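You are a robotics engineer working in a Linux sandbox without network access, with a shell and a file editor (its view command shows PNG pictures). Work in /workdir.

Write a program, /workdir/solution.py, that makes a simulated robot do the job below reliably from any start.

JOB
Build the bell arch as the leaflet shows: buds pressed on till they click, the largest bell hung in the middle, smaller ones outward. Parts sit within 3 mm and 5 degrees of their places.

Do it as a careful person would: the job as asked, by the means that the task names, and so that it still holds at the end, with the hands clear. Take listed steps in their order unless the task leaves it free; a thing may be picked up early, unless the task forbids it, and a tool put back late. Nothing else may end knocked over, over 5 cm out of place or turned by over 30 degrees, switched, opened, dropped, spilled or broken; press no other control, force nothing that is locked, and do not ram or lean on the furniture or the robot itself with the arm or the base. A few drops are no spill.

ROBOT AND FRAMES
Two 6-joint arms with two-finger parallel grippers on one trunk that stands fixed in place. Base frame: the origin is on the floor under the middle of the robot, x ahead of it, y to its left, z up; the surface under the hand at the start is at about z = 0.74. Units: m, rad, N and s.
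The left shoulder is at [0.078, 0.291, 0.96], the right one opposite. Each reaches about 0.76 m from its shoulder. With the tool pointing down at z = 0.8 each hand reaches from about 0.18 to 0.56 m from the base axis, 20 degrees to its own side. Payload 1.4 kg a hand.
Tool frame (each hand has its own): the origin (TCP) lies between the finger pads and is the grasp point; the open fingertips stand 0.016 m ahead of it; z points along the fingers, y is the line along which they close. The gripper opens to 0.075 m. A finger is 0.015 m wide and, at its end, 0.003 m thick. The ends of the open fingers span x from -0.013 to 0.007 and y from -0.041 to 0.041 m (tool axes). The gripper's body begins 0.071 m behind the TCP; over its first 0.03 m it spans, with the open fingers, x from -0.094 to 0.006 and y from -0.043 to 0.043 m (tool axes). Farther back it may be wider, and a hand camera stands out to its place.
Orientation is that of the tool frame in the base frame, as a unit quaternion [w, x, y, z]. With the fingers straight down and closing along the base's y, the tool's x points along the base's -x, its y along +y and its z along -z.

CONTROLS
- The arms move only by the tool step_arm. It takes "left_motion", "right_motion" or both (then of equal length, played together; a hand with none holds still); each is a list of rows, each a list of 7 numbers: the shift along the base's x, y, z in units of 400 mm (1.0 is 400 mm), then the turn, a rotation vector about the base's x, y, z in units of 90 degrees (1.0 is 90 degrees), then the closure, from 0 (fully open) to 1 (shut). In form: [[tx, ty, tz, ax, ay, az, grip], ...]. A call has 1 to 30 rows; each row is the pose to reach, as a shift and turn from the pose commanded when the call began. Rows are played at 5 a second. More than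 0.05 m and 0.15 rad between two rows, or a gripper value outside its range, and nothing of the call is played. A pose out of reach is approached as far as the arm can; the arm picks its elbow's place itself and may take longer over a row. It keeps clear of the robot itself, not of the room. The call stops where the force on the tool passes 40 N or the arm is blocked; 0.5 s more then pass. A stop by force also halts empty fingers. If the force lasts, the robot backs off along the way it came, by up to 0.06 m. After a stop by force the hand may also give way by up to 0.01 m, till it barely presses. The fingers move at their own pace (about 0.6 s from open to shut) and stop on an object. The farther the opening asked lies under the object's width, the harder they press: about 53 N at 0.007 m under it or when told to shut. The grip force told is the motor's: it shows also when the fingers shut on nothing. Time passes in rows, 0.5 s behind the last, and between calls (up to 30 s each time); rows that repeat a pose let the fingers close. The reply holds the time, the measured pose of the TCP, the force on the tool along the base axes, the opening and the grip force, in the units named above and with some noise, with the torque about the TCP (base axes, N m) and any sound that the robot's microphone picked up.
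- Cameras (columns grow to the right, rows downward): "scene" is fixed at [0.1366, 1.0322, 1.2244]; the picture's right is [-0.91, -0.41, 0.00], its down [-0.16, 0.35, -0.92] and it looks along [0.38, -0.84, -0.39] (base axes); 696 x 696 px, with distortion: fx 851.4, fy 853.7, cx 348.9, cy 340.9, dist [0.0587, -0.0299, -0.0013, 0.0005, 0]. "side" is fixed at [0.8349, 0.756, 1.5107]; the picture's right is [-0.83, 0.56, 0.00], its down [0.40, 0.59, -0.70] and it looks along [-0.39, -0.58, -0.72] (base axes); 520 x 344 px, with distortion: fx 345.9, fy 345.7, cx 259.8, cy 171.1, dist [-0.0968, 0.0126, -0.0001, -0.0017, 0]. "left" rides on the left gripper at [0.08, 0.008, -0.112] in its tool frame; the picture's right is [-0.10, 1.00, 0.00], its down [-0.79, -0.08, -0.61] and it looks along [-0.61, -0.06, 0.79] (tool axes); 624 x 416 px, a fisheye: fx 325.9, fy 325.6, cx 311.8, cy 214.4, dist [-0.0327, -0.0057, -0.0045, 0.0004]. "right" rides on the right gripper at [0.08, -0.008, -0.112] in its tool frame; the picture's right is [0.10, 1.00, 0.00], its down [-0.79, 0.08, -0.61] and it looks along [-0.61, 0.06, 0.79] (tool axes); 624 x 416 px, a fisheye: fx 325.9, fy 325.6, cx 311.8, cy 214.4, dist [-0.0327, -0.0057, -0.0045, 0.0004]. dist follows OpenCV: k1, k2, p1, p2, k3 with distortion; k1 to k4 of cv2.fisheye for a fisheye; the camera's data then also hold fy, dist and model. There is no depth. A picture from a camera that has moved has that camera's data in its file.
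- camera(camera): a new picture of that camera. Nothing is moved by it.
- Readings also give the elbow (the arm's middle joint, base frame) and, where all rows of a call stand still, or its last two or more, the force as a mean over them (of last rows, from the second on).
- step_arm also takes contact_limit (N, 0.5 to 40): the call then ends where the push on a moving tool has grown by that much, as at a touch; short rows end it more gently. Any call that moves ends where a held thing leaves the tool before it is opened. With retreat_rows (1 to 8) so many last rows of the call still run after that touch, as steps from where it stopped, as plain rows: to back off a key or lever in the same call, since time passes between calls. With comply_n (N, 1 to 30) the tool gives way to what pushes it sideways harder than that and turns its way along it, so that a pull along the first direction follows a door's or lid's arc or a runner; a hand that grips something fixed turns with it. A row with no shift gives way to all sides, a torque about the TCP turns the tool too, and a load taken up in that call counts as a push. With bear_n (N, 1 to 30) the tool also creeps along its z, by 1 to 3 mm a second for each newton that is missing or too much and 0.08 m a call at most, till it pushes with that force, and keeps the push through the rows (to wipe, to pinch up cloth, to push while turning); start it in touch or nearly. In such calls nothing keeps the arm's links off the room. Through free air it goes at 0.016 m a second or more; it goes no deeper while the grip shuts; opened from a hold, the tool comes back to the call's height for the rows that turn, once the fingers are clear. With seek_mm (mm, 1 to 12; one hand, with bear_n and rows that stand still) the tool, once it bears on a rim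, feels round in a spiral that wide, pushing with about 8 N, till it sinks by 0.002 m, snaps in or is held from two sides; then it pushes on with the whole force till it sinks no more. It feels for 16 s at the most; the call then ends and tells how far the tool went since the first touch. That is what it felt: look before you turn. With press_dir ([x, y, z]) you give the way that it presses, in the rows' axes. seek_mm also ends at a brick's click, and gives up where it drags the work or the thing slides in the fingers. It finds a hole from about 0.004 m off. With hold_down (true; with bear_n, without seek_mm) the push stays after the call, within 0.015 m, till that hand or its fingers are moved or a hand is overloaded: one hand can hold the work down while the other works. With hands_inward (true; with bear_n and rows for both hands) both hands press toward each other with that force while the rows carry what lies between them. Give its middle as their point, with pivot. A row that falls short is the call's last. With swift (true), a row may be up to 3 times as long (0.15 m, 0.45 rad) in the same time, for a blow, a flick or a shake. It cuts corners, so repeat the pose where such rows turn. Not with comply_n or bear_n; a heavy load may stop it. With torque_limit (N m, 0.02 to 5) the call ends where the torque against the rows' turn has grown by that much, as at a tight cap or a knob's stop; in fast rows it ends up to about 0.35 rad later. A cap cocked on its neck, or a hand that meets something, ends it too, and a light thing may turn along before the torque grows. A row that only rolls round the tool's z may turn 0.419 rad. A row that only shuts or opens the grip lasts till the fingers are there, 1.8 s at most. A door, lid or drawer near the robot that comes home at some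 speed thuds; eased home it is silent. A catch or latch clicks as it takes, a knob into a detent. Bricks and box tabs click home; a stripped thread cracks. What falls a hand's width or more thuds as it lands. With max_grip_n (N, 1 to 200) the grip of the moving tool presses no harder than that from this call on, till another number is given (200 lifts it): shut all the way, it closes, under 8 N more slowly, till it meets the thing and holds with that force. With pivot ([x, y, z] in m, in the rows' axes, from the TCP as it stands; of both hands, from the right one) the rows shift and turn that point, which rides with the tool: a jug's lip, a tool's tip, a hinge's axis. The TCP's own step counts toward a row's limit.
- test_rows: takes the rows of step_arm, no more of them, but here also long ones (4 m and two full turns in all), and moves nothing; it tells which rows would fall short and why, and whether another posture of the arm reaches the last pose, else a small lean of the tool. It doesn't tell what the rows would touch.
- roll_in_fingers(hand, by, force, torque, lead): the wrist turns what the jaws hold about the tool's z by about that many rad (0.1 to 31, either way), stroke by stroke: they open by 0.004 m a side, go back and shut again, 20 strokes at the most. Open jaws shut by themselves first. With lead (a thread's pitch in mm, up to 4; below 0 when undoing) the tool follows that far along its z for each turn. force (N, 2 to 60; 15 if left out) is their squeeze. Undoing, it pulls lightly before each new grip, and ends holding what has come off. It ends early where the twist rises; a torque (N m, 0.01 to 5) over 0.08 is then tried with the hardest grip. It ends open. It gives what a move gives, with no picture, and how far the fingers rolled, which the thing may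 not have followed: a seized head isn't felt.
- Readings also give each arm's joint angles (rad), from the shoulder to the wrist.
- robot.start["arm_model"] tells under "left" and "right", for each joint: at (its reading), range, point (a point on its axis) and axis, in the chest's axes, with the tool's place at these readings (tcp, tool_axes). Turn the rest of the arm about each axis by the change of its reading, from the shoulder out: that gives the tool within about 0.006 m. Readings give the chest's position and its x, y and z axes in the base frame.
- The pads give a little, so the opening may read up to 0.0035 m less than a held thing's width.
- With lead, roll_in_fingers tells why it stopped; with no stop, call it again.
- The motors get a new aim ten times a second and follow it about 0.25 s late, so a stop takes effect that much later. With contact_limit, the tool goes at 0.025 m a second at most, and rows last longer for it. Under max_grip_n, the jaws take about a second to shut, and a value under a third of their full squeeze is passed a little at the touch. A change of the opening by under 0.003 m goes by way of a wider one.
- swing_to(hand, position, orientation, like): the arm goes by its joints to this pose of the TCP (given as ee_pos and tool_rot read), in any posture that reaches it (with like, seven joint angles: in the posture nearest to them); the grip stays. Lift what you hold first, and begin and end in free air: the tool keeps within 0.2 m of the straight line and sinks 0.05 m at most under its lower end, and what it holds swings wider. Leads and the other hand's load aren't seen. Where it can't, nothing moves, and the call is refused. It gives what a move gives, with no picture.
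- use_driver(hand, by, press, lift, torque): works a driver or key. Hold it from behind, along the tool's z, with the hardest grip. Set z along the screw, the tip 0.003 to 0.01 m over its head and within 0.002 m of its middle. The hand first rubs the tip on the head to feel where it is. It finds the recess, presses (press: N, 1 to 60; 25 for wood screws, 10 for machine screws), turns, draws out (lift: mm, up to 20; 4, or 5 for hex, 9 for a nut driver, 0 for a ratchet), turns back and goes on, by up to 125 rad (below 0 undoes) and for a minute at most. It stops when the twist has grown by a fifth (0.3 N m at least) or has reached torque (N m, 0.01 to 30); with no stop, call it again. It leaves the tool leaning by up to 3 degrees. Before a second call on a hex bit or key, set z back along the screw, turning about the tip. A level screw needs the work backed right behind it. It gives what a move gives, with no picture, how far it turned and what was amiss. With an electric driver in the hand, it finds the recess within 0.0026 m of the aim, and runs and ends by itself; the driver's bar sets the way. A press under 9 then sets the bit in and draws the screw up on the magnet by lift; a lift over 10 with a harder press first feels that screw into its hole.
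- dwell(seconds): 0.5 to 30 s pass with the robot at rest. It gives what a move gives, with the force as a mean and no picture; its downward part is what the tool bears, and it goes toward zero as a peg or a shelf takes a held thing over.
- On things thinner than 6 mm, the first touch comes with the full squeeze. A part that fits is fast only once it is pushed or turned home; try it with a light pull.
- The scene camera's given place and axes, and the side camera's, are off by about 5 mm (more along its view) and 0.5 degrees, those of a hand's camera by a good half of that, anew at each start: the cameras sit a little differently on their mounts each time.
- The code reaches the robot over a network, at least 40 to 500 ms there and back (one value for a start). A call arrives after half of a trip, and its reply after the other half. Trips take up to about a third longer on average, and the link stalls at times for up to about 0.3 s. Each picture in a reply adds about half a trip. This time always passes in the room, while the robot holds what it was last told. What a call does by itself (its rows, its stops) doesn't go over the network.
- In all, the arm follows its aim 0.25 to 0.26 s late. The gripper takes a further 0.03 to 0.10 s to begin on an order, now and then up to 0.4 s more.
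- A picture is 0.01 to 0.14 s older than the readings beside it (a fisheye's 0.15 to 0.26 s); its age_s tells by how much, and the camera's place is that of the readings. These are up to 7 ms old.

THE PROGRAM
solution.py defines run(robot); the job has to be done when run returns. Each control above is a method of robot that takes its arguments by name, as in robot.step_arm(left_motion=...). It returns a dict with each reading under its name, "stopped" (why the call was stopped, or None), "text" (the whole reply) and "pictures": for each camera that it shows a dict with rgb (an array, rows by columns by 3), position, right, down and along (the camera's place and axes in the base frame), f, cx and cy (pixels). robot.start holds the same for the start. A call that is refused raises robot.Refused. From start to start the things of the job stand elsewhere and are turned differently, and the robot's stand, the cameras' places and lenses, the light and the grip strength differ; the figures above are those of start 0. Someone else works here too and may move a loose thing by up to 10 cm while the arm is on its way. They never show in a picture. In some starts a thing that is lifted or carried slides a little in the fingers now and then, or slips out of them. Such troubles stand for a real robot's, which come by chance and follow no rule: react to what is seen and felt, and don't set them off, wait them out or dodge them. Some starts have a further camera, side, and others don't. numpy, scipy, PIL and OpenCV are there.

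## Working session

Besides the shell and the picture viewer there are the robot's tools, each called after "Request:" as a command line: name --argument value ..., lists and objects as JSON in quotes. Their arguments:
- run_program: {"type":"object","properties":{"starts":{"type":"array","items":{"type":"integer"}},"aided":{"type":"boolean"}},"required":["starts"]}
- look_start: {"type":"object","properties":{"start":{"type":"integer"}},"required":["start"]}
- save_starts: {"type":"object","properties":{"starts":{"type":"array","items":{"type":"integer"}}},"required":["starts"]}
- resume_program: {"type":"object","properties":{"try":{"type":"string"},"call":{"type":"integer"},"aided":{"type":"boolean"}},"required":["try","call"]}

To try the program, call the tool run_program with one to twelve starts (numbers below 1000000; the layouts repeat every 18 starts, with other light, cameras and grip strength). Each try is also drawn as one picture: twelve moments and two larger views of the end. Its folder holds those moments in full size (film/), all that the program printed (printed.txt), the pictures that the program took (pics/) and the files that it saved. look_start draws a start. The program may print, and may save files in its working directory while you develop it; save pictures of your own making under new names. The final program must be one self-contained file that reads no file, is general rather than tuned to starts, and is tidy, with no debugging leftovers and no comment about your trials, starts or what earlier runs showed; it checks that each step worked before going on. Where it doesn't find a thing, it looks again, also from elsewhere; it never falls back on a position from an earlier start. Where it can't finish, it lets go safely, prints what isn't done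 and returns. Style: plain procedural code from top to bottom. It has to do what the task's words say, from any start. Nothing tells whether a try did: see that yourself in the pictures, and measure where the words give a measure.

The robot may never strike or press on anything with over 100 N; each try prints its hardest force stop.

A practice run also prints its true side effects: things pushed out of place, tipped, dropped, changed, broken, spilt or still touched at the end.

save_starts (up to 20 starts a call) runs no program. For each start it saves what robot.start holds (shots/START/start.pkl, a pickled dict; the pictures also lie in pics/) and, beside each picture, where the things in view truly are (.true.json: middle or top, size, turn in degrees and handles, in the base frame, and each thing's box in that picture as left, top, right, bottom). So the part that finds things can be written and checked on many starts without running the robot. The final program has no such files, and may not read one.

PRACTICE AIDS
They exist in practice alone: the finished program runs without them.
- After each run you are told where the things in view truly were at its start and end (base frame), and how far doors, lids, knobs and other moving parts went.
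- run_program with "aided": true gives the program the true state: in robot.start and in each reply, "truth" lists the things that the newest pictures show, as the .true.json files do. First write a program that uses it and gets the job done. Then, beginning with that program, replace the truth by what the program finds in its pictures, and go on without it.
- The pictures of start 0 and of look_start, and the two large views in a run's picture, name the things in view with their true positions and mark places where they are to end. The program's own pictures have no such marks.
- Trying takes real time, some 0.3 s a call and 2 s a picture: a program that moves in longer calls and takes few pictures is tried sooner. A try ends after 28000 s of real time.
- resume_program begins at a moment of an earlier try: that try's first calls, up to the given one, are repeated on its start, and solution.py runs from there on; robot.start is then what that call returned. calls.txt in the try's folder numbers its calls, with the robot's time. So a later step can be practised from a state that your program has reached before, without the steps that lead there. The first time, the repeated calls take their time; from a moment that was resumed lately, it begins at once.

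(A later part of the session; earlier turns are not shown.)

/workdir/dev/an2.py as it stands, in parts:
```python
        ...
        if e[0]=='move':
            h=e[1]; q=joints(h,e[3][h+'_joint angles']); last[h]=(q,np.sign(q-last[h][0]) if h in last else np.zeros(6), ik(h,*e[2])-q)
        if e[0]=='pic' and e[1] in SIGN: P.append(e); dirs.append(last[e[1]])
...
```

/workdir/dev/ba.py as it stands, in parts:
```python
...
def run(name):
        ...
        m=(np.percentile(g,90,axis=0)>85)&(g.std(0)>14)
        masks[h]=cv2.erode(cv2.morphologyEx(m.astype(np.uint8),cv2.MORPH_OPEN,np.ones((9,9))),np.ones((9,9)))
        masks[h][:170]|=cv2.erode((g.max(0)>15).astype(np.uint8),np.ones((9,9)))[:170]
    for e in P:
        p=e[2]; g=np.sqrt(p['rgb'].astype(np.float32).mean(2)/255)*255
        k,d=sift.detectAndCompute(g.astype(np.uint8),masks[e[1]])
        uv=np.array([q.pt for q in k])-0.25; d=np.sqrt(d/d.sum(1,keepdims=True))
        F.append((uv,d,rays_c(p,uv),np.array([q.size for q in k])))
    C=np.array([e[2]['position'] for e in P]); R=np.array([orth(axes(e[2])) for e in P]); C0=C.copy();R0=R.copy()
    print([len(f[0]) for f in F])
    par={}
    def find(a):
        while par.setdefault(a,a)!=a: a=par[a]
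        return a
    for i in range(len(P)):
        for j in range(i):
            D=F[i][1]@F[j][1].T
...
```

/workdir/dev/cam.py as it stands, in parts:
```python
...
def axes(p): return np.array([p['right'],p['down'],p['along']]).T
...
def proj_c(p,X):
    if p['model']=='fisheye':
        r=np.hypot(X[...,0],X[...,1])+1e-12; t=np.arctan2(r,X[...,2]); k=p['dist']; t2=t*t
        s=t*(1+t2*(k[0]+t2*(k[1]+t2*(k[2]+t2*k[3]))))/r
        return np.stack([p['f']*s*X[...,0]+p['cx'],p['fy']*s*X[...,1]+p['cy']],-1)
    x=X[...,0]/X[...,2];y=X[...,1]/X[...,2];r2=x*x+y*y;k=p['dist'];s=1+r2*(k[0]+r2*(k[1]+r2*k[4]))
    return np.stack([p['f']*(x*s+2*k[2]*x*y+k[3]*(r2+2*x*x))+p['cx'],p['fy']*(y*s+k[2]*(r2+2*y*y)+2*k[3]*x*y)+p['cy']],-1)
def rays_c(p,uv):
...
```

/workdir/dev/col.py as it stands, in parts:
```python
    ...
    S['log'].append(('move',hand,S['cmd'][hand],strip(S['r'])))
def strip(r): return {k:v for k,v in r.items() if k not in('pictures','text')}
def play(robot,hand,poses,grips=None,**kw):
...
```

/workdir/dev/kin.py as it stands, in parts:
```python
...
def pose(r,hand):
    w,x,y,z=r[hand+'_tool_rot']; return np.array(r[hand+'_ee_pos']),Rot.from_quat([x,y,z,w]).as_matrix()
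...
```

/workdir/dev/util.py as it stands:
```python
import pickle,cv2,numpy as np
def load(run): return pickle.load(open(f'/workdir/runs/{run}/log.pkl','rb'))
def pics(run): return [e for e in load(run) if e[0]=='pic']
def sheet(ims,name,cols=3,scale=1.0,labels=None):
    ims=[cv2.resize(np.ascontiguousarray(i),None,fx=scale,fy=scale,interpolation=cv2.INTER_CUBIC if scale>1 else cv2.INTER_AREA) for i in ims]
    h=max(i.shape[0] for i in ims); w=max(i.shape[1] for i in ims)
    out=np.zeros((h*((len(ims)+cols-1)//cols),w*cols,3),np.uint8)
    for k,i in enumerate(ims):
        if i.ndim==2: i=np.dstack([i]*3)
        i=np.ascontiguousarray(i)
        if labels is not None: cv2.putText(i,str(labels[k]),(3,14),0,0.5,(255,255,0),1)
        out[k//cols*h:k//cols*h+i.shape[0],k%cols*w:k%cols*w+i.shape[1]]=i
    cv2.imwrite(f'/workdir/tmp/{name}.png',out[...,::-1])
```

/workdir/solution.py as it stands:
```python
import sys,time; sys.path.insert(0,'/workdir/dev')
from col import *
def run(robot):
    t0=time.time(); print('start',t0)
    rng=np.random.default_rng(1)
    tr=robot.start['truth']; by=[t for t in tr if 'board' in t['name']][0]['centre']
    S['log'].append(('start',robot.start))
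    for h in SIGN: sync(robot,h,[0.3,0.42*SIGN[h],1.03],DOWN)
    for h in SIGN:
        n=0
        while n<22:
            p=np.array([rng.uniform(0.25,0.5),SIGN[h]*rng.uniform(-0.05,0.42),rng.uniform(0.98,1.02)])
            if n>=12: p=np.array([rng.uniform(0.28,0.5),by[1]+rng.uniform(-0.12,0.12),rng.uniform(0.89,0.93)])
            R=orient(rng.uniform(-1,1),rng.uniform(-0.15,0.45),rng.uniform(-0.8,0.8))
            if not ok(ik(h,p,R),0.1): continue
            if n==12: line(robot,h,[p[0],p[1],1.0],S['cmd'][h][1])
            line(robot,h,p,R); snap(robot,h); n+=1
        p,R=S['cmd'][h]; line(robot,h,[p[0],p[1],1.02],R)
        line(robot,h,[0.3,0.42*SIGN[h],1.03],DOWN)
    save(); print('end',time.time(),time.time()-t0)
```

```bash
cd /workdir/dev && sed -i 's/np.zeros(6), ik(h,\*e\[2\])-q)/np.zeros(6), (q if ik(h,*e[2]) is None else ik(h,*e[2]))-q)/' an2.py && time timeout 500 python3 an2.py 003_start9 003_start10
```

```text
left [  79.28    9.78 -110.08] [0.9  3.49 1.19]
right [  80.56   -8.38 -110.07] [0.67 2.63 0.89]
003_start9  rms [1.11 1.72 1.09 0.34 0.4  0.89] scale 0.007759501064941423
   off [-0.43  0.34  1.28  1.21  1.77 -1.06] mount [-4.84  0.05 -1.49] [-0.07  0.07  0.02]
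   off [ 0.08  0.22  0.09  1.99 -0.26 -1.13] mount [ 1.11 -2.47 -6.57] [-0.41 -0.14  0.08]
003_start9 g rms [0.93 1.66 0.96 0.29 0.32 0.89] scale 0.007505564522925284
   off [-0.49 -0.35 -0.27  1.02  1.64 -0.97] mount [-4.62  0.09  2.68] [-0.21 -0.13  0.02] g [0.   0.07 0.36 1.34 3.71 0.  ]
   off [ 0.17 -0.44 -0.61  1.71 -0.18 -1.2 ] mount [ 1.16 -2.6  -2.84] [-0.33 -0.25  0.08] g [-0.    0.07  0.2   0.92  3.85  0.  ]
003_start9 gb rms [0.9  1.67 0.89 0.28 0.31 0.89] scale 0.007617924034232375
   off [-0.49 -0.21  0.24  0.34  1.64 -0.96] mount [-4.56  0.05  2.34] [-0.22 -0.13  0.02] g [-0.    0.08  0.26  0.67  1.85  0.  ] b [-0.   -0.21  0.24  0.72  0.2   0.  ]
   off [ 0.18 -0.24 -0.19  1.52 -0.15 -1.2 ] mount [ 1.21 -2.61 -2.87] [-0.32 -0.24  0.08] g [0.   0.08 0.19 0.75 4.19 0.  ] b [-0.   -0.24 -0.19  0.1  -0.04  0.  ]
003_start9 gbd rms [0.56 0.72 0.77 0.21 0.24 0.3 ] scale 0.006141586977362324
   off [-0.48 -0.14  0.45  0.94  1.58 -1.06] mount [-2.76 -0.13  3.56] [-0.29 -0.02  0.03] g [-0.    0.09  0.06 -0.21  0.49  0.  ] b [ 0.   -0.14  0.45  0.64  0.2  -0.  ] d [-0.06 -0.05  0.06 -0.31 -0.1  -1.06]
   off [ 0.22 -0.15  0.43  1.34 -0.   -1.12] mount [ 1.95 -2.71 -4.15] [-0.24 -0.16  0.08] g [ 0.    0.08 -0.03  0.45  4.16  0.  ] b [-0.   -0.15  0.43  0.08 -0.18 -0.  ] d [-0.12 -0.01  0.06 -0.12 -0.18 -0.65]
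cmd-meas by direction (deg)
left 1 [0.3  0.97 0.56 1.29 0.5  2.67] [0.24 0.53 0.96 0.59 0.63 0.45]
left -1 [-0.37 -1.03 -1.24 -0.55 -1.04 -2.19] [0.23 0.92 0.62 1.13 0.27 0.81]
right 1 [ 2.27  9.91 -9.19  4.87  0.69 -3.61] [ 3.87  9.18 10.31  6.17  1.58  6.45]
right -1 [  8.53   4.87 -13.08   3.    -2.24  -7.36] [ 5.6   6.98 14.59  3.41  1.63  5.55]
left [  81.45    7.97 -110.24] [0.75 2.07 0.6 ]
right [  80.06   -7.95 -109.67] [0.43 2.07 0.68]
003_start10  rms [1.63 3.04 1.56 0.54 0.54 1.79] scale -0.011868747760559671
   off [ 0.31 -0.24  2.22  2.3   0.98  0.39] mount [-7.66  0.08 -0.92] [ 0.19 -0.12 -0.02]
   off [-1.14  0.71 -1.6   6.52  1.42  0.51] mount [-4.62  0.61  7.23] [ 0.09  0.03 -0.  ]
003_start10 g rms [1.6  3.01 1.45 0.48 0.42 1.79] scale -0.011794409949528836
   off [ 0.16 -0.58  0.51  2.1   0.72  0.46] mount [-7.5   0.37  4.72] [-0.01 -0.47 -0.05] g [-0.    0.05  0.36  2.08  6.06  0.  ]
   off [-1.09  0.27 -0.74  6.47  1.15  0.4 ] mount [-4.35  0.76 11.5 ] [-0.2  -0.29  0.04] g [-0.    0.06 -0.09  1.03  6.07  0.  ]
003_start10 gb rms [1.56 3.02 1.39 0.47 0.4  1.79] scale -0.011264393322001891
   off [ 0.17 -0.31  0.33  1.67  0.71  0.51] mount [-7.55  0.43  4.05] [ 0.01 -0.46  0.02] g [0.   0.05 0.38 0.98 4.68 0.  ] b [-0.   -0.31  0.33  0.53  0.15  0.  ]
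   off [-1.11  0.16 -0.39  6.41  1.17  0.37] mount [-4.33  0.56 11.53] [-0.18 -0.31 -0.02] g [-0.    0.06 -0.07  0.96  4.81  0.  ] b [ 0.    0.16 -0.39  0.05  0.2   0.  ]
003_start10 gbd rms [0.9  1.41 1.16 0.29 0.3  0.63] scale -0.01518902488627683
   off [-0.09  0.03 -0.67  2.9   0.44  0.74] mount [-3.89 -0.03  6.06] [ 0.06 -0.18 -0.03] g [-0.    0.02  0.48 -0.83  1.36  0.  ] b [ 0.    0.03 -0.67  0.49  0.02 -0.  ] d [-0.2  -0.07 -0.03 -0.37 -0.42 -2.13]
   off [-1.17 -0.09 -0.04  4.98  1.22  0.43] mount [-2.86  0.42  2.75] [-0.05  0.02 -0.01] g [-0.    0.08  0.11  1.12  3.9  -0.  ] b [ 0.   -0.09 -0.04 -0.07  0.08 -0.  ] d [-0.24 -0.12  0.06  0.01 -0.29 -1.28]
cmd-meas by direction (deg)
left 1 [0.25 1.02 0.53 1.09 0.78 2.29] [0.15 0.42 0.72 0.52 0.36 0.71]
left -1 [-0.38 -0.83 -1.01 -0.32 -1.21 -2.69] [0.17 0.94 0.52 0.99 0.36 0.6 ]
right 1 [0.41 1.13 0.51 0.44 1.2  2.24] [0.12 0.37 0.45 0.73 0.42 0.63]
right -1 [-0.44 -1.23 -1.14  0.05 -1.03 -2.31] [0.14 0.8  0.4  0.94 0.68 0.69]
real	0m22.439s
user	0m26.131s
sys	0m0.130s
```

```bash
cd /workdir/dev
cat > grip.py <<'E'
from util import *; from cam import *; from kin import *
ims=[]
for s,h,plane in [(0,'left','xz'),(1,'right','xz'),(9,'left','yz')]:
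    d=pickle.load(open(f'../shots/{s}/start.pkl','rb')); p=d['pictures']['scene']; t,R=pose(d,h)
    if plane=='xz':
        y=0.04*np.sign((R.T@(p['position']-t))[1])*0
        a,b=np.meshgrid(np.arange(-0.13,0.12,0.0005),np.arange(-0.3,0.04,0.0005)); X=np.stack([a,a*0+y,b],-1)
    else:
        a,b=np.meshgrid(np.arange(-0.13,0.12,0.0005),np.arange(-0.3,0.04,0.0005)); X=np.stack([a*0,a,b],-1)
    uv=proj_c(p,((X@R.T+t)-p['position'])@axes(p)).astype(np.float32)
    im=cv2.remap((255*(p['rgb']/255.)**0.6).astype(np.uint8),uv[...,0],uv[...,1],cv2.INTER_CUBIC)
    for v in np.arange(-0.12,0.12,0.02):
        c=int((v+0.13)/0.0005); im[::4,c]=(255,0,0) if abs(v)<1e-6 else (0,255,255); cv2.putText(im,'%d'%round(v*1000),(c-10,675),0,0.35,(255,255,0))
    for v in np.arange(-0.28,0.04,0.02):
        c=int((v+0.3)/0.0005); im[c,::4]=(255,0,0) if abs(v)<1e-6 else (0,255,255); cv2.putText(im,'%d'%round(v*1000),(0,c),0,0.35,(255,255,0))
    print(R.T@(p['position']-t)); ims.append(im)
sheet(ims,'a',3)
E
python3 grip.py
```

```text
[ 0.15907789  0.86179443 -0.254704  ]
[ 0.12228698 -0.57951664 -0.23203176]
[ 0.30212347  0.47364094 -0.15123177]
```

View /workdir/tmp/a.png

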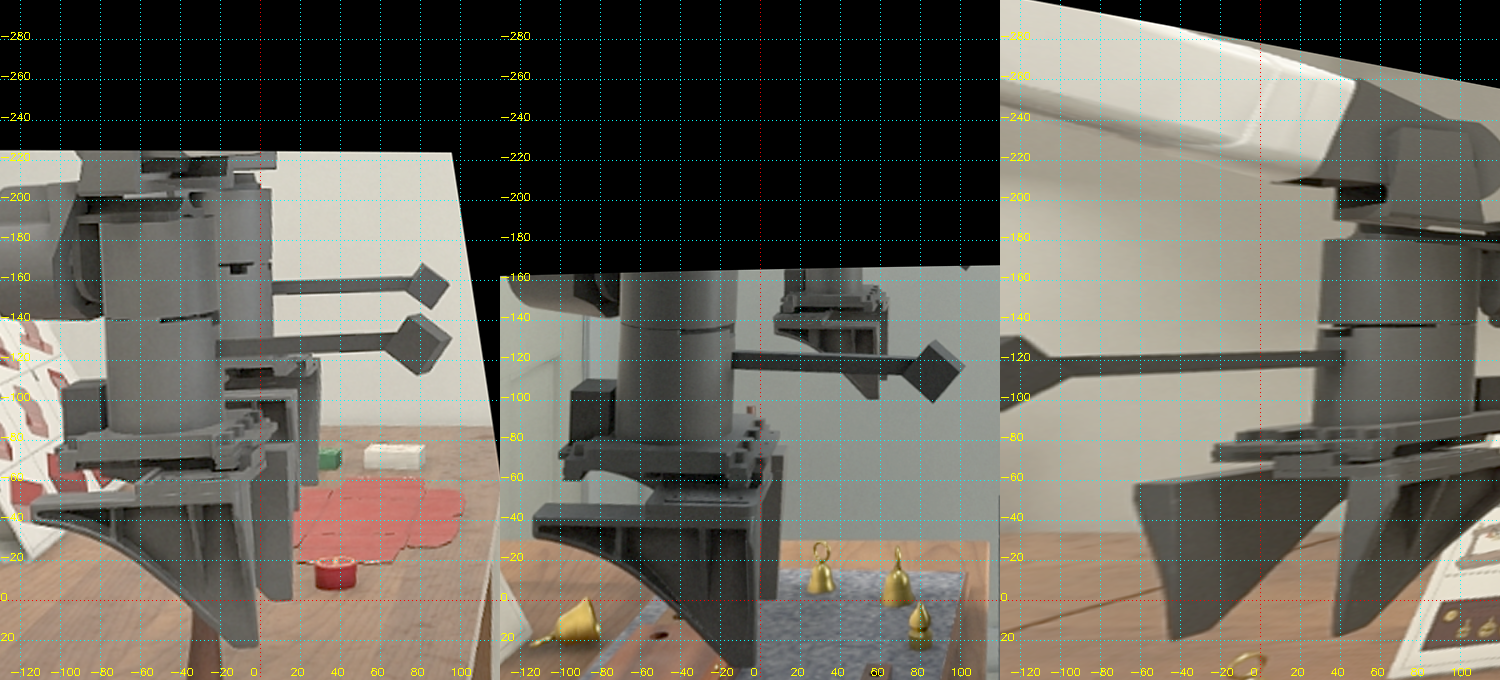

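```bash
cd /workdir/dev && python3 - <<'E'
from util import *; from cam import *
np.set_printoptions(precision=3,suppress=True)
def tri(obs):
    A=np.zeros((3,3));b=np.zeros(3);L=[]
    for s,uv in obs:
        p=pickle.load(open(f'../shots/{s}/start.pkl','rb'))['pictures']['scene']
        w=axes(p)@rays_c(p,np.array([uv],float)*696/640)[0]; M=np.eye(3)-np.outer(w,w); A+=M;b+=M@p['position'];L.append((M,p['position']))
    X=np.linalg.solve(A,b); return X,[round(float(np.linalg.norm(M@(X-c))),3) for M,c in L]
print(tri([(2,(375,375)),(17,(400,335)),(12,(337,450)),(16,(380,313)),(6,(472,375)),(9,(397,445)),(13,(525,363)),(14,(388,400))]))
print(tri([(17,(397,380)),(12,(335,508)),(16,(384,343)),(6,(470,425)),(9,(394,500)),(13,(525,422)),(14,(385,440))]))
E
```

```text
(array([0.154, 0.457, 0.879]), [0.015, 0.008, 0.016, 0.005, 0.015, 0.008, 0.044, 0.007])
(array([0.148, 0.473, 0.828]), [0.01, 0.024, 0.018, 0.016, 0.005, 0.037, 0.012])
```

```bash
cd /workdir/dev && python3 - <<'E'
from util import *; from cam import *; from kin import *
np.set_printoptions(precision=3,suppress=True,linewidth=160)
L=load('003_start9'); n=0
keys=set()
for e in L:
    if e[0]=='move':
        h=e[1]; keys|=set(e[3]); p,R=pose(e[3],h); d=e[2][0]-p
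        if np.linalg.norm(d)>0.025 and n<2: n+=1; print(h,e[2][0],d,e[3][h+'_joint angles'],{k:v for k,v in e[3].items() if not k.startswith(('left_','right_','chest','truth'))})
print(keys)
ims=[]
for s in (13,3,8,5,10,15):
    p=pickle.load(open(f'../shots/{s}/start.pkl','rb'))['pictures']['scene']; im=p['rgb'].copy()
    t=np.linspace(0,1,200)[:,None]
    for a,b in [((.15,-.46,.88),(.15,.46,.88)),((.15,-.46,.83),(.15,.46,.83)),((.15,-.46,.88),(-.1,-.46,.88)),((.15,.46,.88),(-.1,.46,.88))]:
        X=(np.array(a)*(1-t)+np.array(b)*t-p['position'])@axes(p)
        for u in proj_c(p,X[X[:,2]>0.8*np.hypot(X[:,0],X[:,1])*2]): cv2.circle(im,tuple(int(v) for v in u),1,(0,255,0),-1)
    ims.append(im)
sheet(ims,'a',3,0.6)
E
```

```text
left [0.484 0.095 1.02 ] [-0.012  0.002  0.049] [0.506, 0.874, 0.0, 0.6, 1.47, 1.548, -0.902] {'stopped': None, 'clock': 63.3, 'left hand out of reach, approached as far as the arm can': 'row 3 (row 3: joint 4 at its end (1 is at the shoulder); short by 0.023 m and 0.0 rad)', "left joints allow a turn about the tool's z of": [1.047, 0.0]}
left [0.3  0.42 1.03] [-0.008 -0.003  0.057] [-0.4, 0.162, 0.0, 1.679, 1.292, 1.566, -0.419] {'stopped': None, 'clock': 66.3, "left joints allow a turn about the tool's z of": [1.571, -2.618]}
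{'left_gripper_width', 'left_ee_pos', 'right_torque', 'truth', 'right_gripper_force', 'right_gripper_width', 'right_tool_rot', 'right_ee_pos', 'chest axes', 'left_joint angles', 'right_ft_force', 'left_gripper_force', 'chest position', 'right hand out of reach, approached as far as the arm can', 'left_torque', "right joints allow a turn about the tool's z of", 'left hand out of reach, approached as far as the arm can', 'left_elbow', "left joints allow a turn about the tool's z of", 'stopped', 'right_joint angles', 'right_elbow', 'clock', 'left_ft_force', 'left_tool_rot'}
```

View /workdir/tmp/a.png

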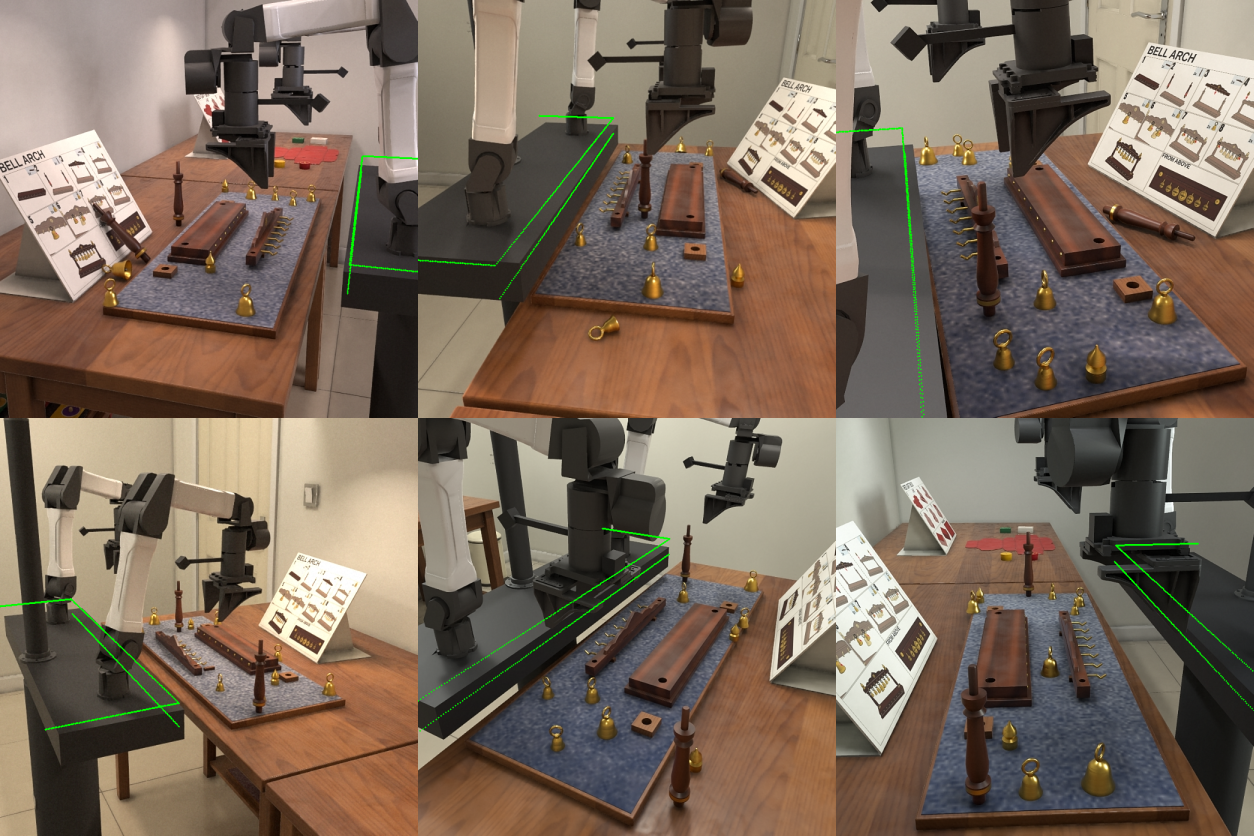

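```bash
cd /workdir
cat > src/10_geometry.py <<'E'
import cv2
import numpy as np
from scipy.spatial.transform import Rotation

HANDS = ("left", "right")
SIDE = {"left": 1.0, "right": -1.0}
UP = np.array([0.0, 0.0, 1.0])
MM = 0.001
DEG = np.pi / 180


# ---------------------------------------------------------------- frames

def turn(axis, angle):
    """Rotation matrices about the x, y or z axis (0, 1, 2) for an array of angles."""
    angle = np.asarray(angle, float)
    i, j = (axis + 1) % 3, (axis + 2) % 3
    R = np.zeros(angle.shape + (3, 3))
    R[..., axis, axis] = 1
    R[..., i, i] = R[..., j, j] = np.cos(angle)
    R[..., j, i] = np.sin(angle)
    R[..., i, j] = -np.sin(angle)
    return R


def frame(R=np.eye(3), p=(0.0, 0.0, 0.0)):
    R, p = np.asarray(R, float), np.asarray(p, float)
    T = np.zeros(np.broadcast_shapes(R.shape[:-2], p.shape[:-1]) + (4, 4))
    T[..., :3, :3], T[..., :3, 3], T[..., 3, 3] = R, p, 1
    return T


def inverse(T):
    return np.linalg.inv(T)


def apply(T, points):
    return np.asarray(points, float) @ T[:3, :3].T + T[:3, 3]


def shifted(T, by):
    T = T.copy()
    T[..., :3, 3] += by
    return T


def unit(v):
    v = np.asarray(v, float)
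    return v / (np.linalg.norm(v, axis=-1, keepdims=True) + 1e-12)


def rotation(vector):
    return Rotation.from_rotvec(vector).as_matrix()


def rotvec(R):
    return Rotation.from_matrix(R).as_rotvec()


def wrap(angle, period=2 * np.pi):
    return (angle + period / 2) % period - period / 2


def yaw_of(T):
    return np.arctan2(T[1, 0], T[0, 0])


def flat_frame(x, y, z, yaw):
    return frame(turn(2, yaw), (x, y, z))


def blend(A, B, share):
    """Poses between A and B, for an array of shares."""
    share = np.asarray(share, float)[:, None]
    R = rotation(share * rotvec(B[:3, :3] @ A[:3, :3].T)) @ A[:3, :3]
    return frame(R, A[:3, 3] + share * (B[:3, 3] - A[:3, 3]))


# ---------------------------------------------------------------- kinematics

TOOL_DOWN = np.diag([-1.0, 1.0, -1.0])
WRIST_TO_TCP = np.array([0.044, 0.0, 0.1663])
JOINT_LOW = np.array([-2.2, -1.53, 0.3, -1.53, -1.53, -2.05])
JOINT_HIGH = np.array([2.2, 2.05, 3.0, 1.53, 1.53, 2.05])


def arm_base(hand):
    return np.array([0.06, 0.3 * SIDE[hand], 0.96])


def links(hand, q):
    """Shoulder, elbow, fourth joint and wrist, the axes of the fourth link, and the tool's pose."""
    q = np.asarray(q, float)
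    A = turn(2, q[..., 0])
    shoulder = arm_base(hand) + A @ [0.02, 0, 0]
    elbow = shoulder + A @ turn(1, q[..., 1]) @ [0, 0, 0.264]
    fourth = elbow + A @ turn(1, q[..., 1] + q[..., 2] - np.pi / 2) @ [0.245, 0, 0.06]
    B = A @ turn(1, q[..., 1] + q[..., 2] + q[..., 3] - np.pi)
    wrist = fourth + B @ [0, 0, -0.074]
    R = B @ turn(0, q[..., 4]) @ turn(2, q[..., 5]) @ TOOL_DOWN
    return shoulder, elbow, fourth, wrist, B, frame(R, wrist + R @ WRIST_TO_TCP)


def tool_pose(hand, q):
    return links(hand, q)[-1]


def solve_joints(hand, T):
    """Joint angles for an array of tool poses; NaN where the arm is too short."""
    R = T[..., :3, :3]
    w = T[..., :3, 3] - R @ WRIST_TO_TCP - arm_base(hand)
    heading = np.arctan2(w[..., 1], w[..., 0])
    M = turn(2, -heading) @ R @ TOOL_DOWN
    pitch = np.arctan2(M[..., 0, 2], M[..., 2, 2])
    out = np.hypot(w[..., 0], w[..., 1]) - 0.02 + 0.074 * np.sin(pitch)
    up = w[..., 2] + 0.074 * np.cos(pitch)
    upper, fore = 0.264, np.hypot(0.245, 0.06)
    cosine = (out ** 2 + up ** 2 - upper ** 2 - fore ** 2) / (2 * upper * fore)
    bend = np.arccos(np.where(np.abs(cosine) <= 1, cosine, np.nan))
    lean = np.arctan2(out, up) - np.arctan2(fore * np.sin(bend), upper + fore * np.cos(bend))
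    elbow = bend + np.arctan2(0.06, 0.245)
    return np.stack([heading, lean, elbow, pitch + np.pi - lean - elbow,
                     np.arcsin(np.clip(-M[..., 1, 2], -1, 1)), np.arctan2(M[..., 1, 0], M[..., 1, 1])], -1)


def joint_room(q):
    """How far the tightest joint is from its end; negative where the pose is out of reach."""
    return np.nan_to_num(np.minimum(q - JOINT_LOW, JOINT_HIGH - q).min(-1), nan=-1.0)


def tool_axes(yaw, tilt, roll=0.0):
    """Tool axes: heading yaw, fingers tilted forward from straight down, then rolled about themselves."""
    return turn(2, yaw) @ turn(1, -np.asarray(tilt, float)) @ turn(2, roll) @ TOOL_DOWN


def gravity_torques(hand, q):
    """Rough torques of the arm's own weight about its joints."""
    shoulder, elbow, fourth, wrist, B, T = links(hand, q)
    side = turn(2, q[0])[:, 1]
    joints = [(shoulder, side), (elbow, side), (fourth, side), (wrist, B[:, 0])]
    masses = [(1.2, (shoulder + elbow) / 2), (1.0, (elbow + fourth) / 2), (0.45, (fourth + wrist) / 2),
              (1.1, wrist + 0.06 * T[:3, 2])]
    torques = np.zeros(6)
    for j, (point, axis) in enumerate(joints):
        moment = sum(mass * (centre - point) for mass, centre in masses[j:])
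        torques[j + 1] = 9.81 * (moment[0] * axis[1] - moment[1] * axis[0])
    return torques
E
cat > src/30_paths.py <<'E'


# ---------------------------------------------------------------- clearance and paths

def finger_balls():
    rows = [(13, (-2, 4), 3), (6, (-8, 3), 3.5), (-2, (-14, -5, 3), 4), (-15, (-27, -14, 0), 6),
            (-30, (-45, -30, -15, -2), 9), (-50, (-84, -65, -45, -25, -6), 12)]
    return np.array([(x, r, z, r) for z, xs, r in rows for x in xs]) * MM


FINGER_BALLS = finger_balls()
HAND_BALLS = np.array([(x, y, -82, 18) for x in (-79, -45, -10) for y in (-27, 0, 27)]
                      + [(-44, 0, z, 33) for z in (-110, -140, -170, -200)]
                      + [(x, 0, -120, 9) for x in (0, 15, 30, 45, 60)] + [(88, 0, -120, 21)]) * MM


def arm_balls(hand, q, opening, load=None):
    """Balls (x, y, z, radius) that cover the arm, for an array of postures. load: balls in the tool frame."""
    shoulder, elbow, fourth, wrist, B, T = links(hand, q)
    finger = FINGER_BALLS + [0, opening / 2, 0, 0]
    local = np.vstack([finger, finger * [1, -1, 1, 1], HAND_BALLS] + ([] if load is None else [load]))
    centres = [local[:, :3] @ T[:, :3, :3].transpose(0, 2, 1) + T[:, None, :3, 3]]
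    radii = [local[:, 3]]
    for a, b, shares, radius in ((shoulder, elbow, (0.6, 0.8, 1.0), 0.045), (elbow, fourth, (0.25, 0.5, 0.75, 1.0), 0.04),
                                 (wrist, wrist + B[:, :, 0], (0.07,), 0.043)):
        centres.append(a[:, None] + np.array(shares)[:, None] * (b - a)[:, None])
        radii.append(np.full(len(shares), radius))
    return np.concatenate(centres, 1), np.concatenate(radii)


def solid(T, centre, half, radius=0.0):
    """A box with rounded edges, given in the frame T."""
    return T[:3, :3], apply(T, centre), np.asarray(half, float), radius


def gaps(centres, radii, solids):
    """The least distance between any ball and any solid, for each posture."""
    least = np.full(len(centres), 0.2)
    if not len(centres):
        return least
    low, high = centres.min((0, 1)) - 0.1, centres.max((0, 1)) + 0.1
    for R, centre, half, radius in solids:
        reach = np.abs(R) @ half + radius
        if np.any(centre + reach < low) or np.any(centre - reach > high):
            continue
        out = np.abs((centres - centre) @ R) - half
        distance = np.linalg.norm(np.maximum(out, 0), axis=-1) + np.minimum(out.max(-1), 0)
        least = np.minimum(least, (distance - radii).min(1) - radius)
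    return least


def clearance(hand, q, solids, opening, load=None):
    """Room round the arm for an array of postures; -1 where a posture cannot be taken."""
    q = np.atleast_2d(q)
    room = np.full(len(q), -1.0)
    valid = joint_room(q) >= 0
    room[valid] = gaps(*arm_balls(hand, q[valid], opening, load), solids)
    return room


def fixed_solids(hand):
    """The table, the robot's own stand, and the foot of this arm."""
    base = frame()
    return [solid(base, (0.6, 0, 0.69), (0.6, 1.5, 0.05)), solid(base, (0, 0, 0.835), (0.162, 0.48, 0.03)),
            solid(base, (-0.07, 0, 1.2), (0, 0, 0.4), 0.05),
            solid(base, arm_base(hand) + [0, 0, -0.04], (0, 0, 0.04), 0.05)]


def joint_line(a, b, step=0.03):
    count = int(np.ceil(np.abs((b - a) * [1.5, 1.5, 1.3, 0.9, 0.8, 0.5]).max() / step)) + 1
    return np.linspace(a, b, max(count, 2))


def plan_path(hand, start, goal, solids, opening, load=None, margin=0.025):
    """Corner postures of a clear way from start to goal, or None. Near its ends it may pass as close as they lie."""
    ends = np.array([start, goal])
    end_room = np.minimum(gaps(*arm_balls(hand, ends, opening, load), solids) - 0.002, margin)
    end_tcp = tool_pose(hand, ends)[:, :3, 3]

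    def free(a, b):
        q = joint_line(a, b)
        away = np.linalg.norm(tool_pose(hand, q)[:, None, :3, 3] - end_tcp, axis=-1)
        need = np.minimum((end_room + 0.25 * away).min(1), margin)
        return np.all(gaps(*arm_balls(hand, q, opening, load), solids) >= need)

    def raised(q):
        T = tool_pose(hand, q)
        inward = unit((arm_base(hand) - T[:3, 3]) * [1, 1, 0])
        shifts = [h * UP + back * inward for h in (0.06, 0.12, 0.2) for back in (0.0, 0.07)]
        options = solve_joints(hand, np.array([shifted(T, s) for s in shifts]))
        return [q] + [o for o in options if joint_room(o) > 0 and free(q, o)]

    if free(start, goal):
        return [start, goal]
    pairs = sorted(((a, b) for bs in [raised(goal)] for a in raised(start) for b in bs),
                   key=lambda ab: np.abs(ab[0] - start).sum() + np.abs(ab[0] - ab[1]).sum() + np.abs(ab[1] - goal).sum())
    for a, b in pairs:
        if free(a, b):
            return [start, a, b, goal]
    rng = np.random.default_rng(0)
    trees = [[[start]] + [[start, a] for a, _ in pairs[-1:]], [[goal]] + [[goal, b] for _, b in pairs[-1:]]]
    low, high = [-1.4, -0.7, 0.7, 0.0, -0.9, -1.9], [1.4, 0.9, 2.1, 1.5, 0.9, 1.9]
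    for attempt in range(500):
        grow, other = trees[attempt % 2], trees[1 - attempt % 2]
        aim = rng.uniform(low, high)
        branch = min(grow, key=lambda way: np.linalg.norm(way[-1] - aim))
        aim = branch[-1] + (aim - branch[-1]) * rng.uniform(0.1, 0.6)
        if not free(branch[-1], aim):
            continue
        grow.append(branch + [aim])
        meet = min(other, key=lambda way: np.linalg.norm(way[-1] - aim))
        if free(aim, meet[-1]):
            way = (grow[-1] + meet[::-1])[::1 - 2 * (attempt % 2)]
            short = [0]
            while short[-1] < len(way) - 1:
                short.append(next(k for k in range(len(way) - 1, short[-1], -1)
                                  if k == short[-1] + 1 or free(way[short[-1]], way[k])))
            return [way[k] for k in short]
    return None


def timed(hand, corners, speed=1.0):
    """One posture for each row along the corners, slower at every corner."""
    rows = []
    for a, b in zip(corners[:-1], corners[1:]):
        if np.abs(b - a).max() < 1e-6:
            continue
        q = joint_line(a, b)
        T = tool_pose(hand, q)
        shift = np.linalg.norm(np.diff(T[:, :3, 3], axis=0), axis=1)
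        swing = np.linalg.norm(rotvec(T[1:, :3, :3] @ T[:-1, :3, :3].transpose(0, 2, 1)), axis=1)
        length = np.r_[0, np.cumsum(np.maximum(np.maximum(shift / 0.042, swing / 0.135), np.abs(q[1] - q[0]).max() / 0.16))]
        steps = np.r_[0.5, np.ones(max(int(np.ceil(length[-1] / speed - 1)), 0)), 0.5]
        share = np.interp(np.cumsum(steps) / steps.sum() * length[-1], length, np.linspace(0, 1, len(q)))
        rows += list(a + share[:, None] * (b - a))
    return rows
E
cat > dev/proxy.py <<'E'
import pickle,time,traceback
class Proxy:
    def __init__(s,robot):
        s._r=robot; s.start=robot.start; s.Refused=robot.Refused; s.n=0; s.f=open('log.pk','wb'); s.note('start',{},robot.start); s.t0=time.time(); s.clock=0; s.npic=0
    def note(s,name,kw,r): pickle.dump((name,kw,r),s.f); s.f.flush()
    def __getattr__(s,name):
        def call(**kw):
            s.n+=1
            r=getattr(s._r,name)(**kw); s.note(name,kw,{k:v for k,v in r.items() if k!='text'}); s.clock=r.get('clock',s.clock); s.npic+=name=='camera'
            return r
        return call
def read(run):
    out=[]
    with open(f'/workdir/runs/{run}/log.pk','rb') as f:
        while True:
            try: out.append(pickle.load(f))
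            except EOFError: return out
E
cat > dev/exp_close.py <<'E'


import sys; sys.path.insert(0,'/workdir/dev')
from proxy import Proxy
def rd(r,hand):
    q=r[hand+'_joint angles']; s=SIDE[hand]
    return np.array([-s*q[0],q[1],q[3],q[4],s*(q[5]-np.pi/2),s*q[6]])
def run(robot):
    robot=Proxy(robot); cmd={}; rng=np.random.default_rng(3)
    def play(hand,Q,grip=0.0):
        for i in range(0,len(Q),30):
            T0=tool_pose(hand,cmd[hand]); T=tool_pose(hand,np.array(Q[i:i+30]))
            rows=np.c_[(T[:,:3,3]-T0[:3,3])/0.4,rotvec(T[:,:3,:3]@T0[:3,:3].T)/(np.pi/2),np.full(len(T),grip)]
            r=robot.step_arm(**{hand+'_motion':rows.tolist()}); cmd[hand]=Q[i:i+30][-1]; robot.note('cmd',{'hand':hand},cmd[hand])
            odd=[k for k in r if ' hand ' in k]
            if r['stopped'] or odd: print(r['stopped'],[(k,r[k]) for k in odd]); sync(hand,tool_pose(hand,rd(r,hand))); return
    def sync(hand,T):
        x,y,z,w=Rotation.from_matrix(T[:3,:3]).as_quat(); robot.swing_to(hand=hand,position=T[:3,3].tolist(),orientation=[w,x,y,z]); cmd[hand]=solve_joints(hand,T)
    home={h:frame(tool_axes(0.5*SIDE[h],0.3),(0.3,0.45*SIDE[h],1.06)) for h in HANDS}
    for h in HANDS: sync(h,home[h])
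    truth=robot.camera(camera='side')['truth']+robot.start['truth']
    truth=list({(t['name'],tuple(t['centre'])):t for t in truth}.values())
    solids=[]
    for t in truth:
        T=flat_frame(*t['centre'],t['yaw']*DEG); half=np.array(t['size'])/2
        if t['tilt']>10: half=np.array([half[2],half[2],(t['foot_top_z'][1]-t['foot_top_z'][0])/2])
        solids.append(solid(T,(0,0,0),half))
    b=[t for t in truth if 'board' in t['name']][0]['centre']
    solids.append(solid(frame(),(b[0]+0.4,b[1]+0.19,0.87),(0.14,0.26,0.14)))
    if abs(b[1]-0.066)<0.002:
        for h in HANDS:
            q0=cmd[h].copy()
            for k in list(range(1,9))+list(range(7,-9,-1))+list(range(-7,9)): play(h,[q0+k*np.array([0.1,0.25,0.25,0.25,0.25,0.5])*DEG])
            for k in range(3): robot.dwell(seconds=1.0)
            play(h,[q0])
    for h in HANDS:
        for g in (0.5,0.8,1.0): play(h,[cmd[h]],g); robot.camera(camera=h)
        play(h,[cmd[h]],0.0)
        for t in sorted(truth,key=lambda t:t['centre'][1]):
            c=np.array(t['centre'])
            if 'board' in t['name'] or 'leaflet' in t['name']: continue
            aims=[(c,0.13,15),(c,0.11,38)]
            if 'post' in t['name']: aims=[(c,0.2,50),(c+[0,0,0.05],0.13,40),(c-[0,0,0.05],0.15,40)]
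            if t['name']=='lintel': aims=[(c+[-0.01,y,-0.015],d,a) for y,d,a in [(0,0.2,10),(0.03*SIDE[h],0.13,35),(0.16*SIDE[h],0.13,5),(0.16*SIDE[h],0.13,35),(0.12*SIDE[h],0.12,40)]]
            elif 'plinth' in t['name']: aims=[(c+[0.02,0.165*SIDE[h],0.018],0.15,a) for a in (0,35)]
            elif (c[1]-b[1])*SIDE[h]<0: continue
            for aim,d,tilt in aims:
                n=300; R=tool_axes(rng.uniform(-1.7,1.7,n),(tilt+rng.uniform(-12,12,n))*DEG)
                T=frame(R,aim-R@(np.array([0.08,0,-0.11])+d*unit([-0.35,0,0.93])))
                q=solve_joints(h,T); S=solids+fixed_solids(h)
                ok=np.flatnonzero((clearance(h,q,S,0.075)>0.02)&(joint_room(q)>0.1))
                if not len(ok): continue
                way=plan_path(h,cmd[h],q[ok[0]],S,0.075,margin=0.035)
                if way is None: continue
                play(h,timed(h,way)+[way[-1]]*2); robot.note('aim',{},t); robot.camera(camera=h)
        play(h,timed(h,plan_path(h,cmd[h],solve_joints(h,home[h]),solids+fixed_solids(h),0.075,margin=0.035)))
E
cat src/10_geometry.py src/30_paths.py dev/exp_close.py > solution.py; python3 - <<'E'
import sys,time; sys.path.insert(0,'/workdir')
from solution import *
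h='left'; a=solve_joints(h,frame(tool_axes(0.5,0.3),(0.3,0.45,1.06))); print(a); b=solve_joints(h,frame(tool_axes(-0.5,0.3),(0.4,0.0,0.8)))
S=fixed_solids(h)+[solid(frame(),(0.38,0.15,0.85),(0.02,0.1,0.12))]
t=time.time(); w=plan_path(h,a,b,S,0.075); print(w,time.time()-t,len(timed(h,w)),clearance(h,np.array([a,b]),S,0.075))
E
```

```text
[ 0.56010849 -0.02113257  1.51504675  1.34818842 -0.01775351 -0.05742987]
[array([ 0.56010849, -0.02113257,  1.51504675,  1.34818842, -0.01775351,
       -0.05742987]), array([-0.43978577,  0.48388525,  1.05671604,  0.93075901,  0.58345432,
        0.96449528]), array([-0.83495811,  0.64765425,  1.37635876,  0.47948366,  0.26727852,
        0.22630992]), array([-0.7265008 ,  0.74436163,  1.52426005,  0.58019797,  0.06641351,
        0.21670519])] 0.1698901653289795 27 [0.06423779 0.00126774]
```

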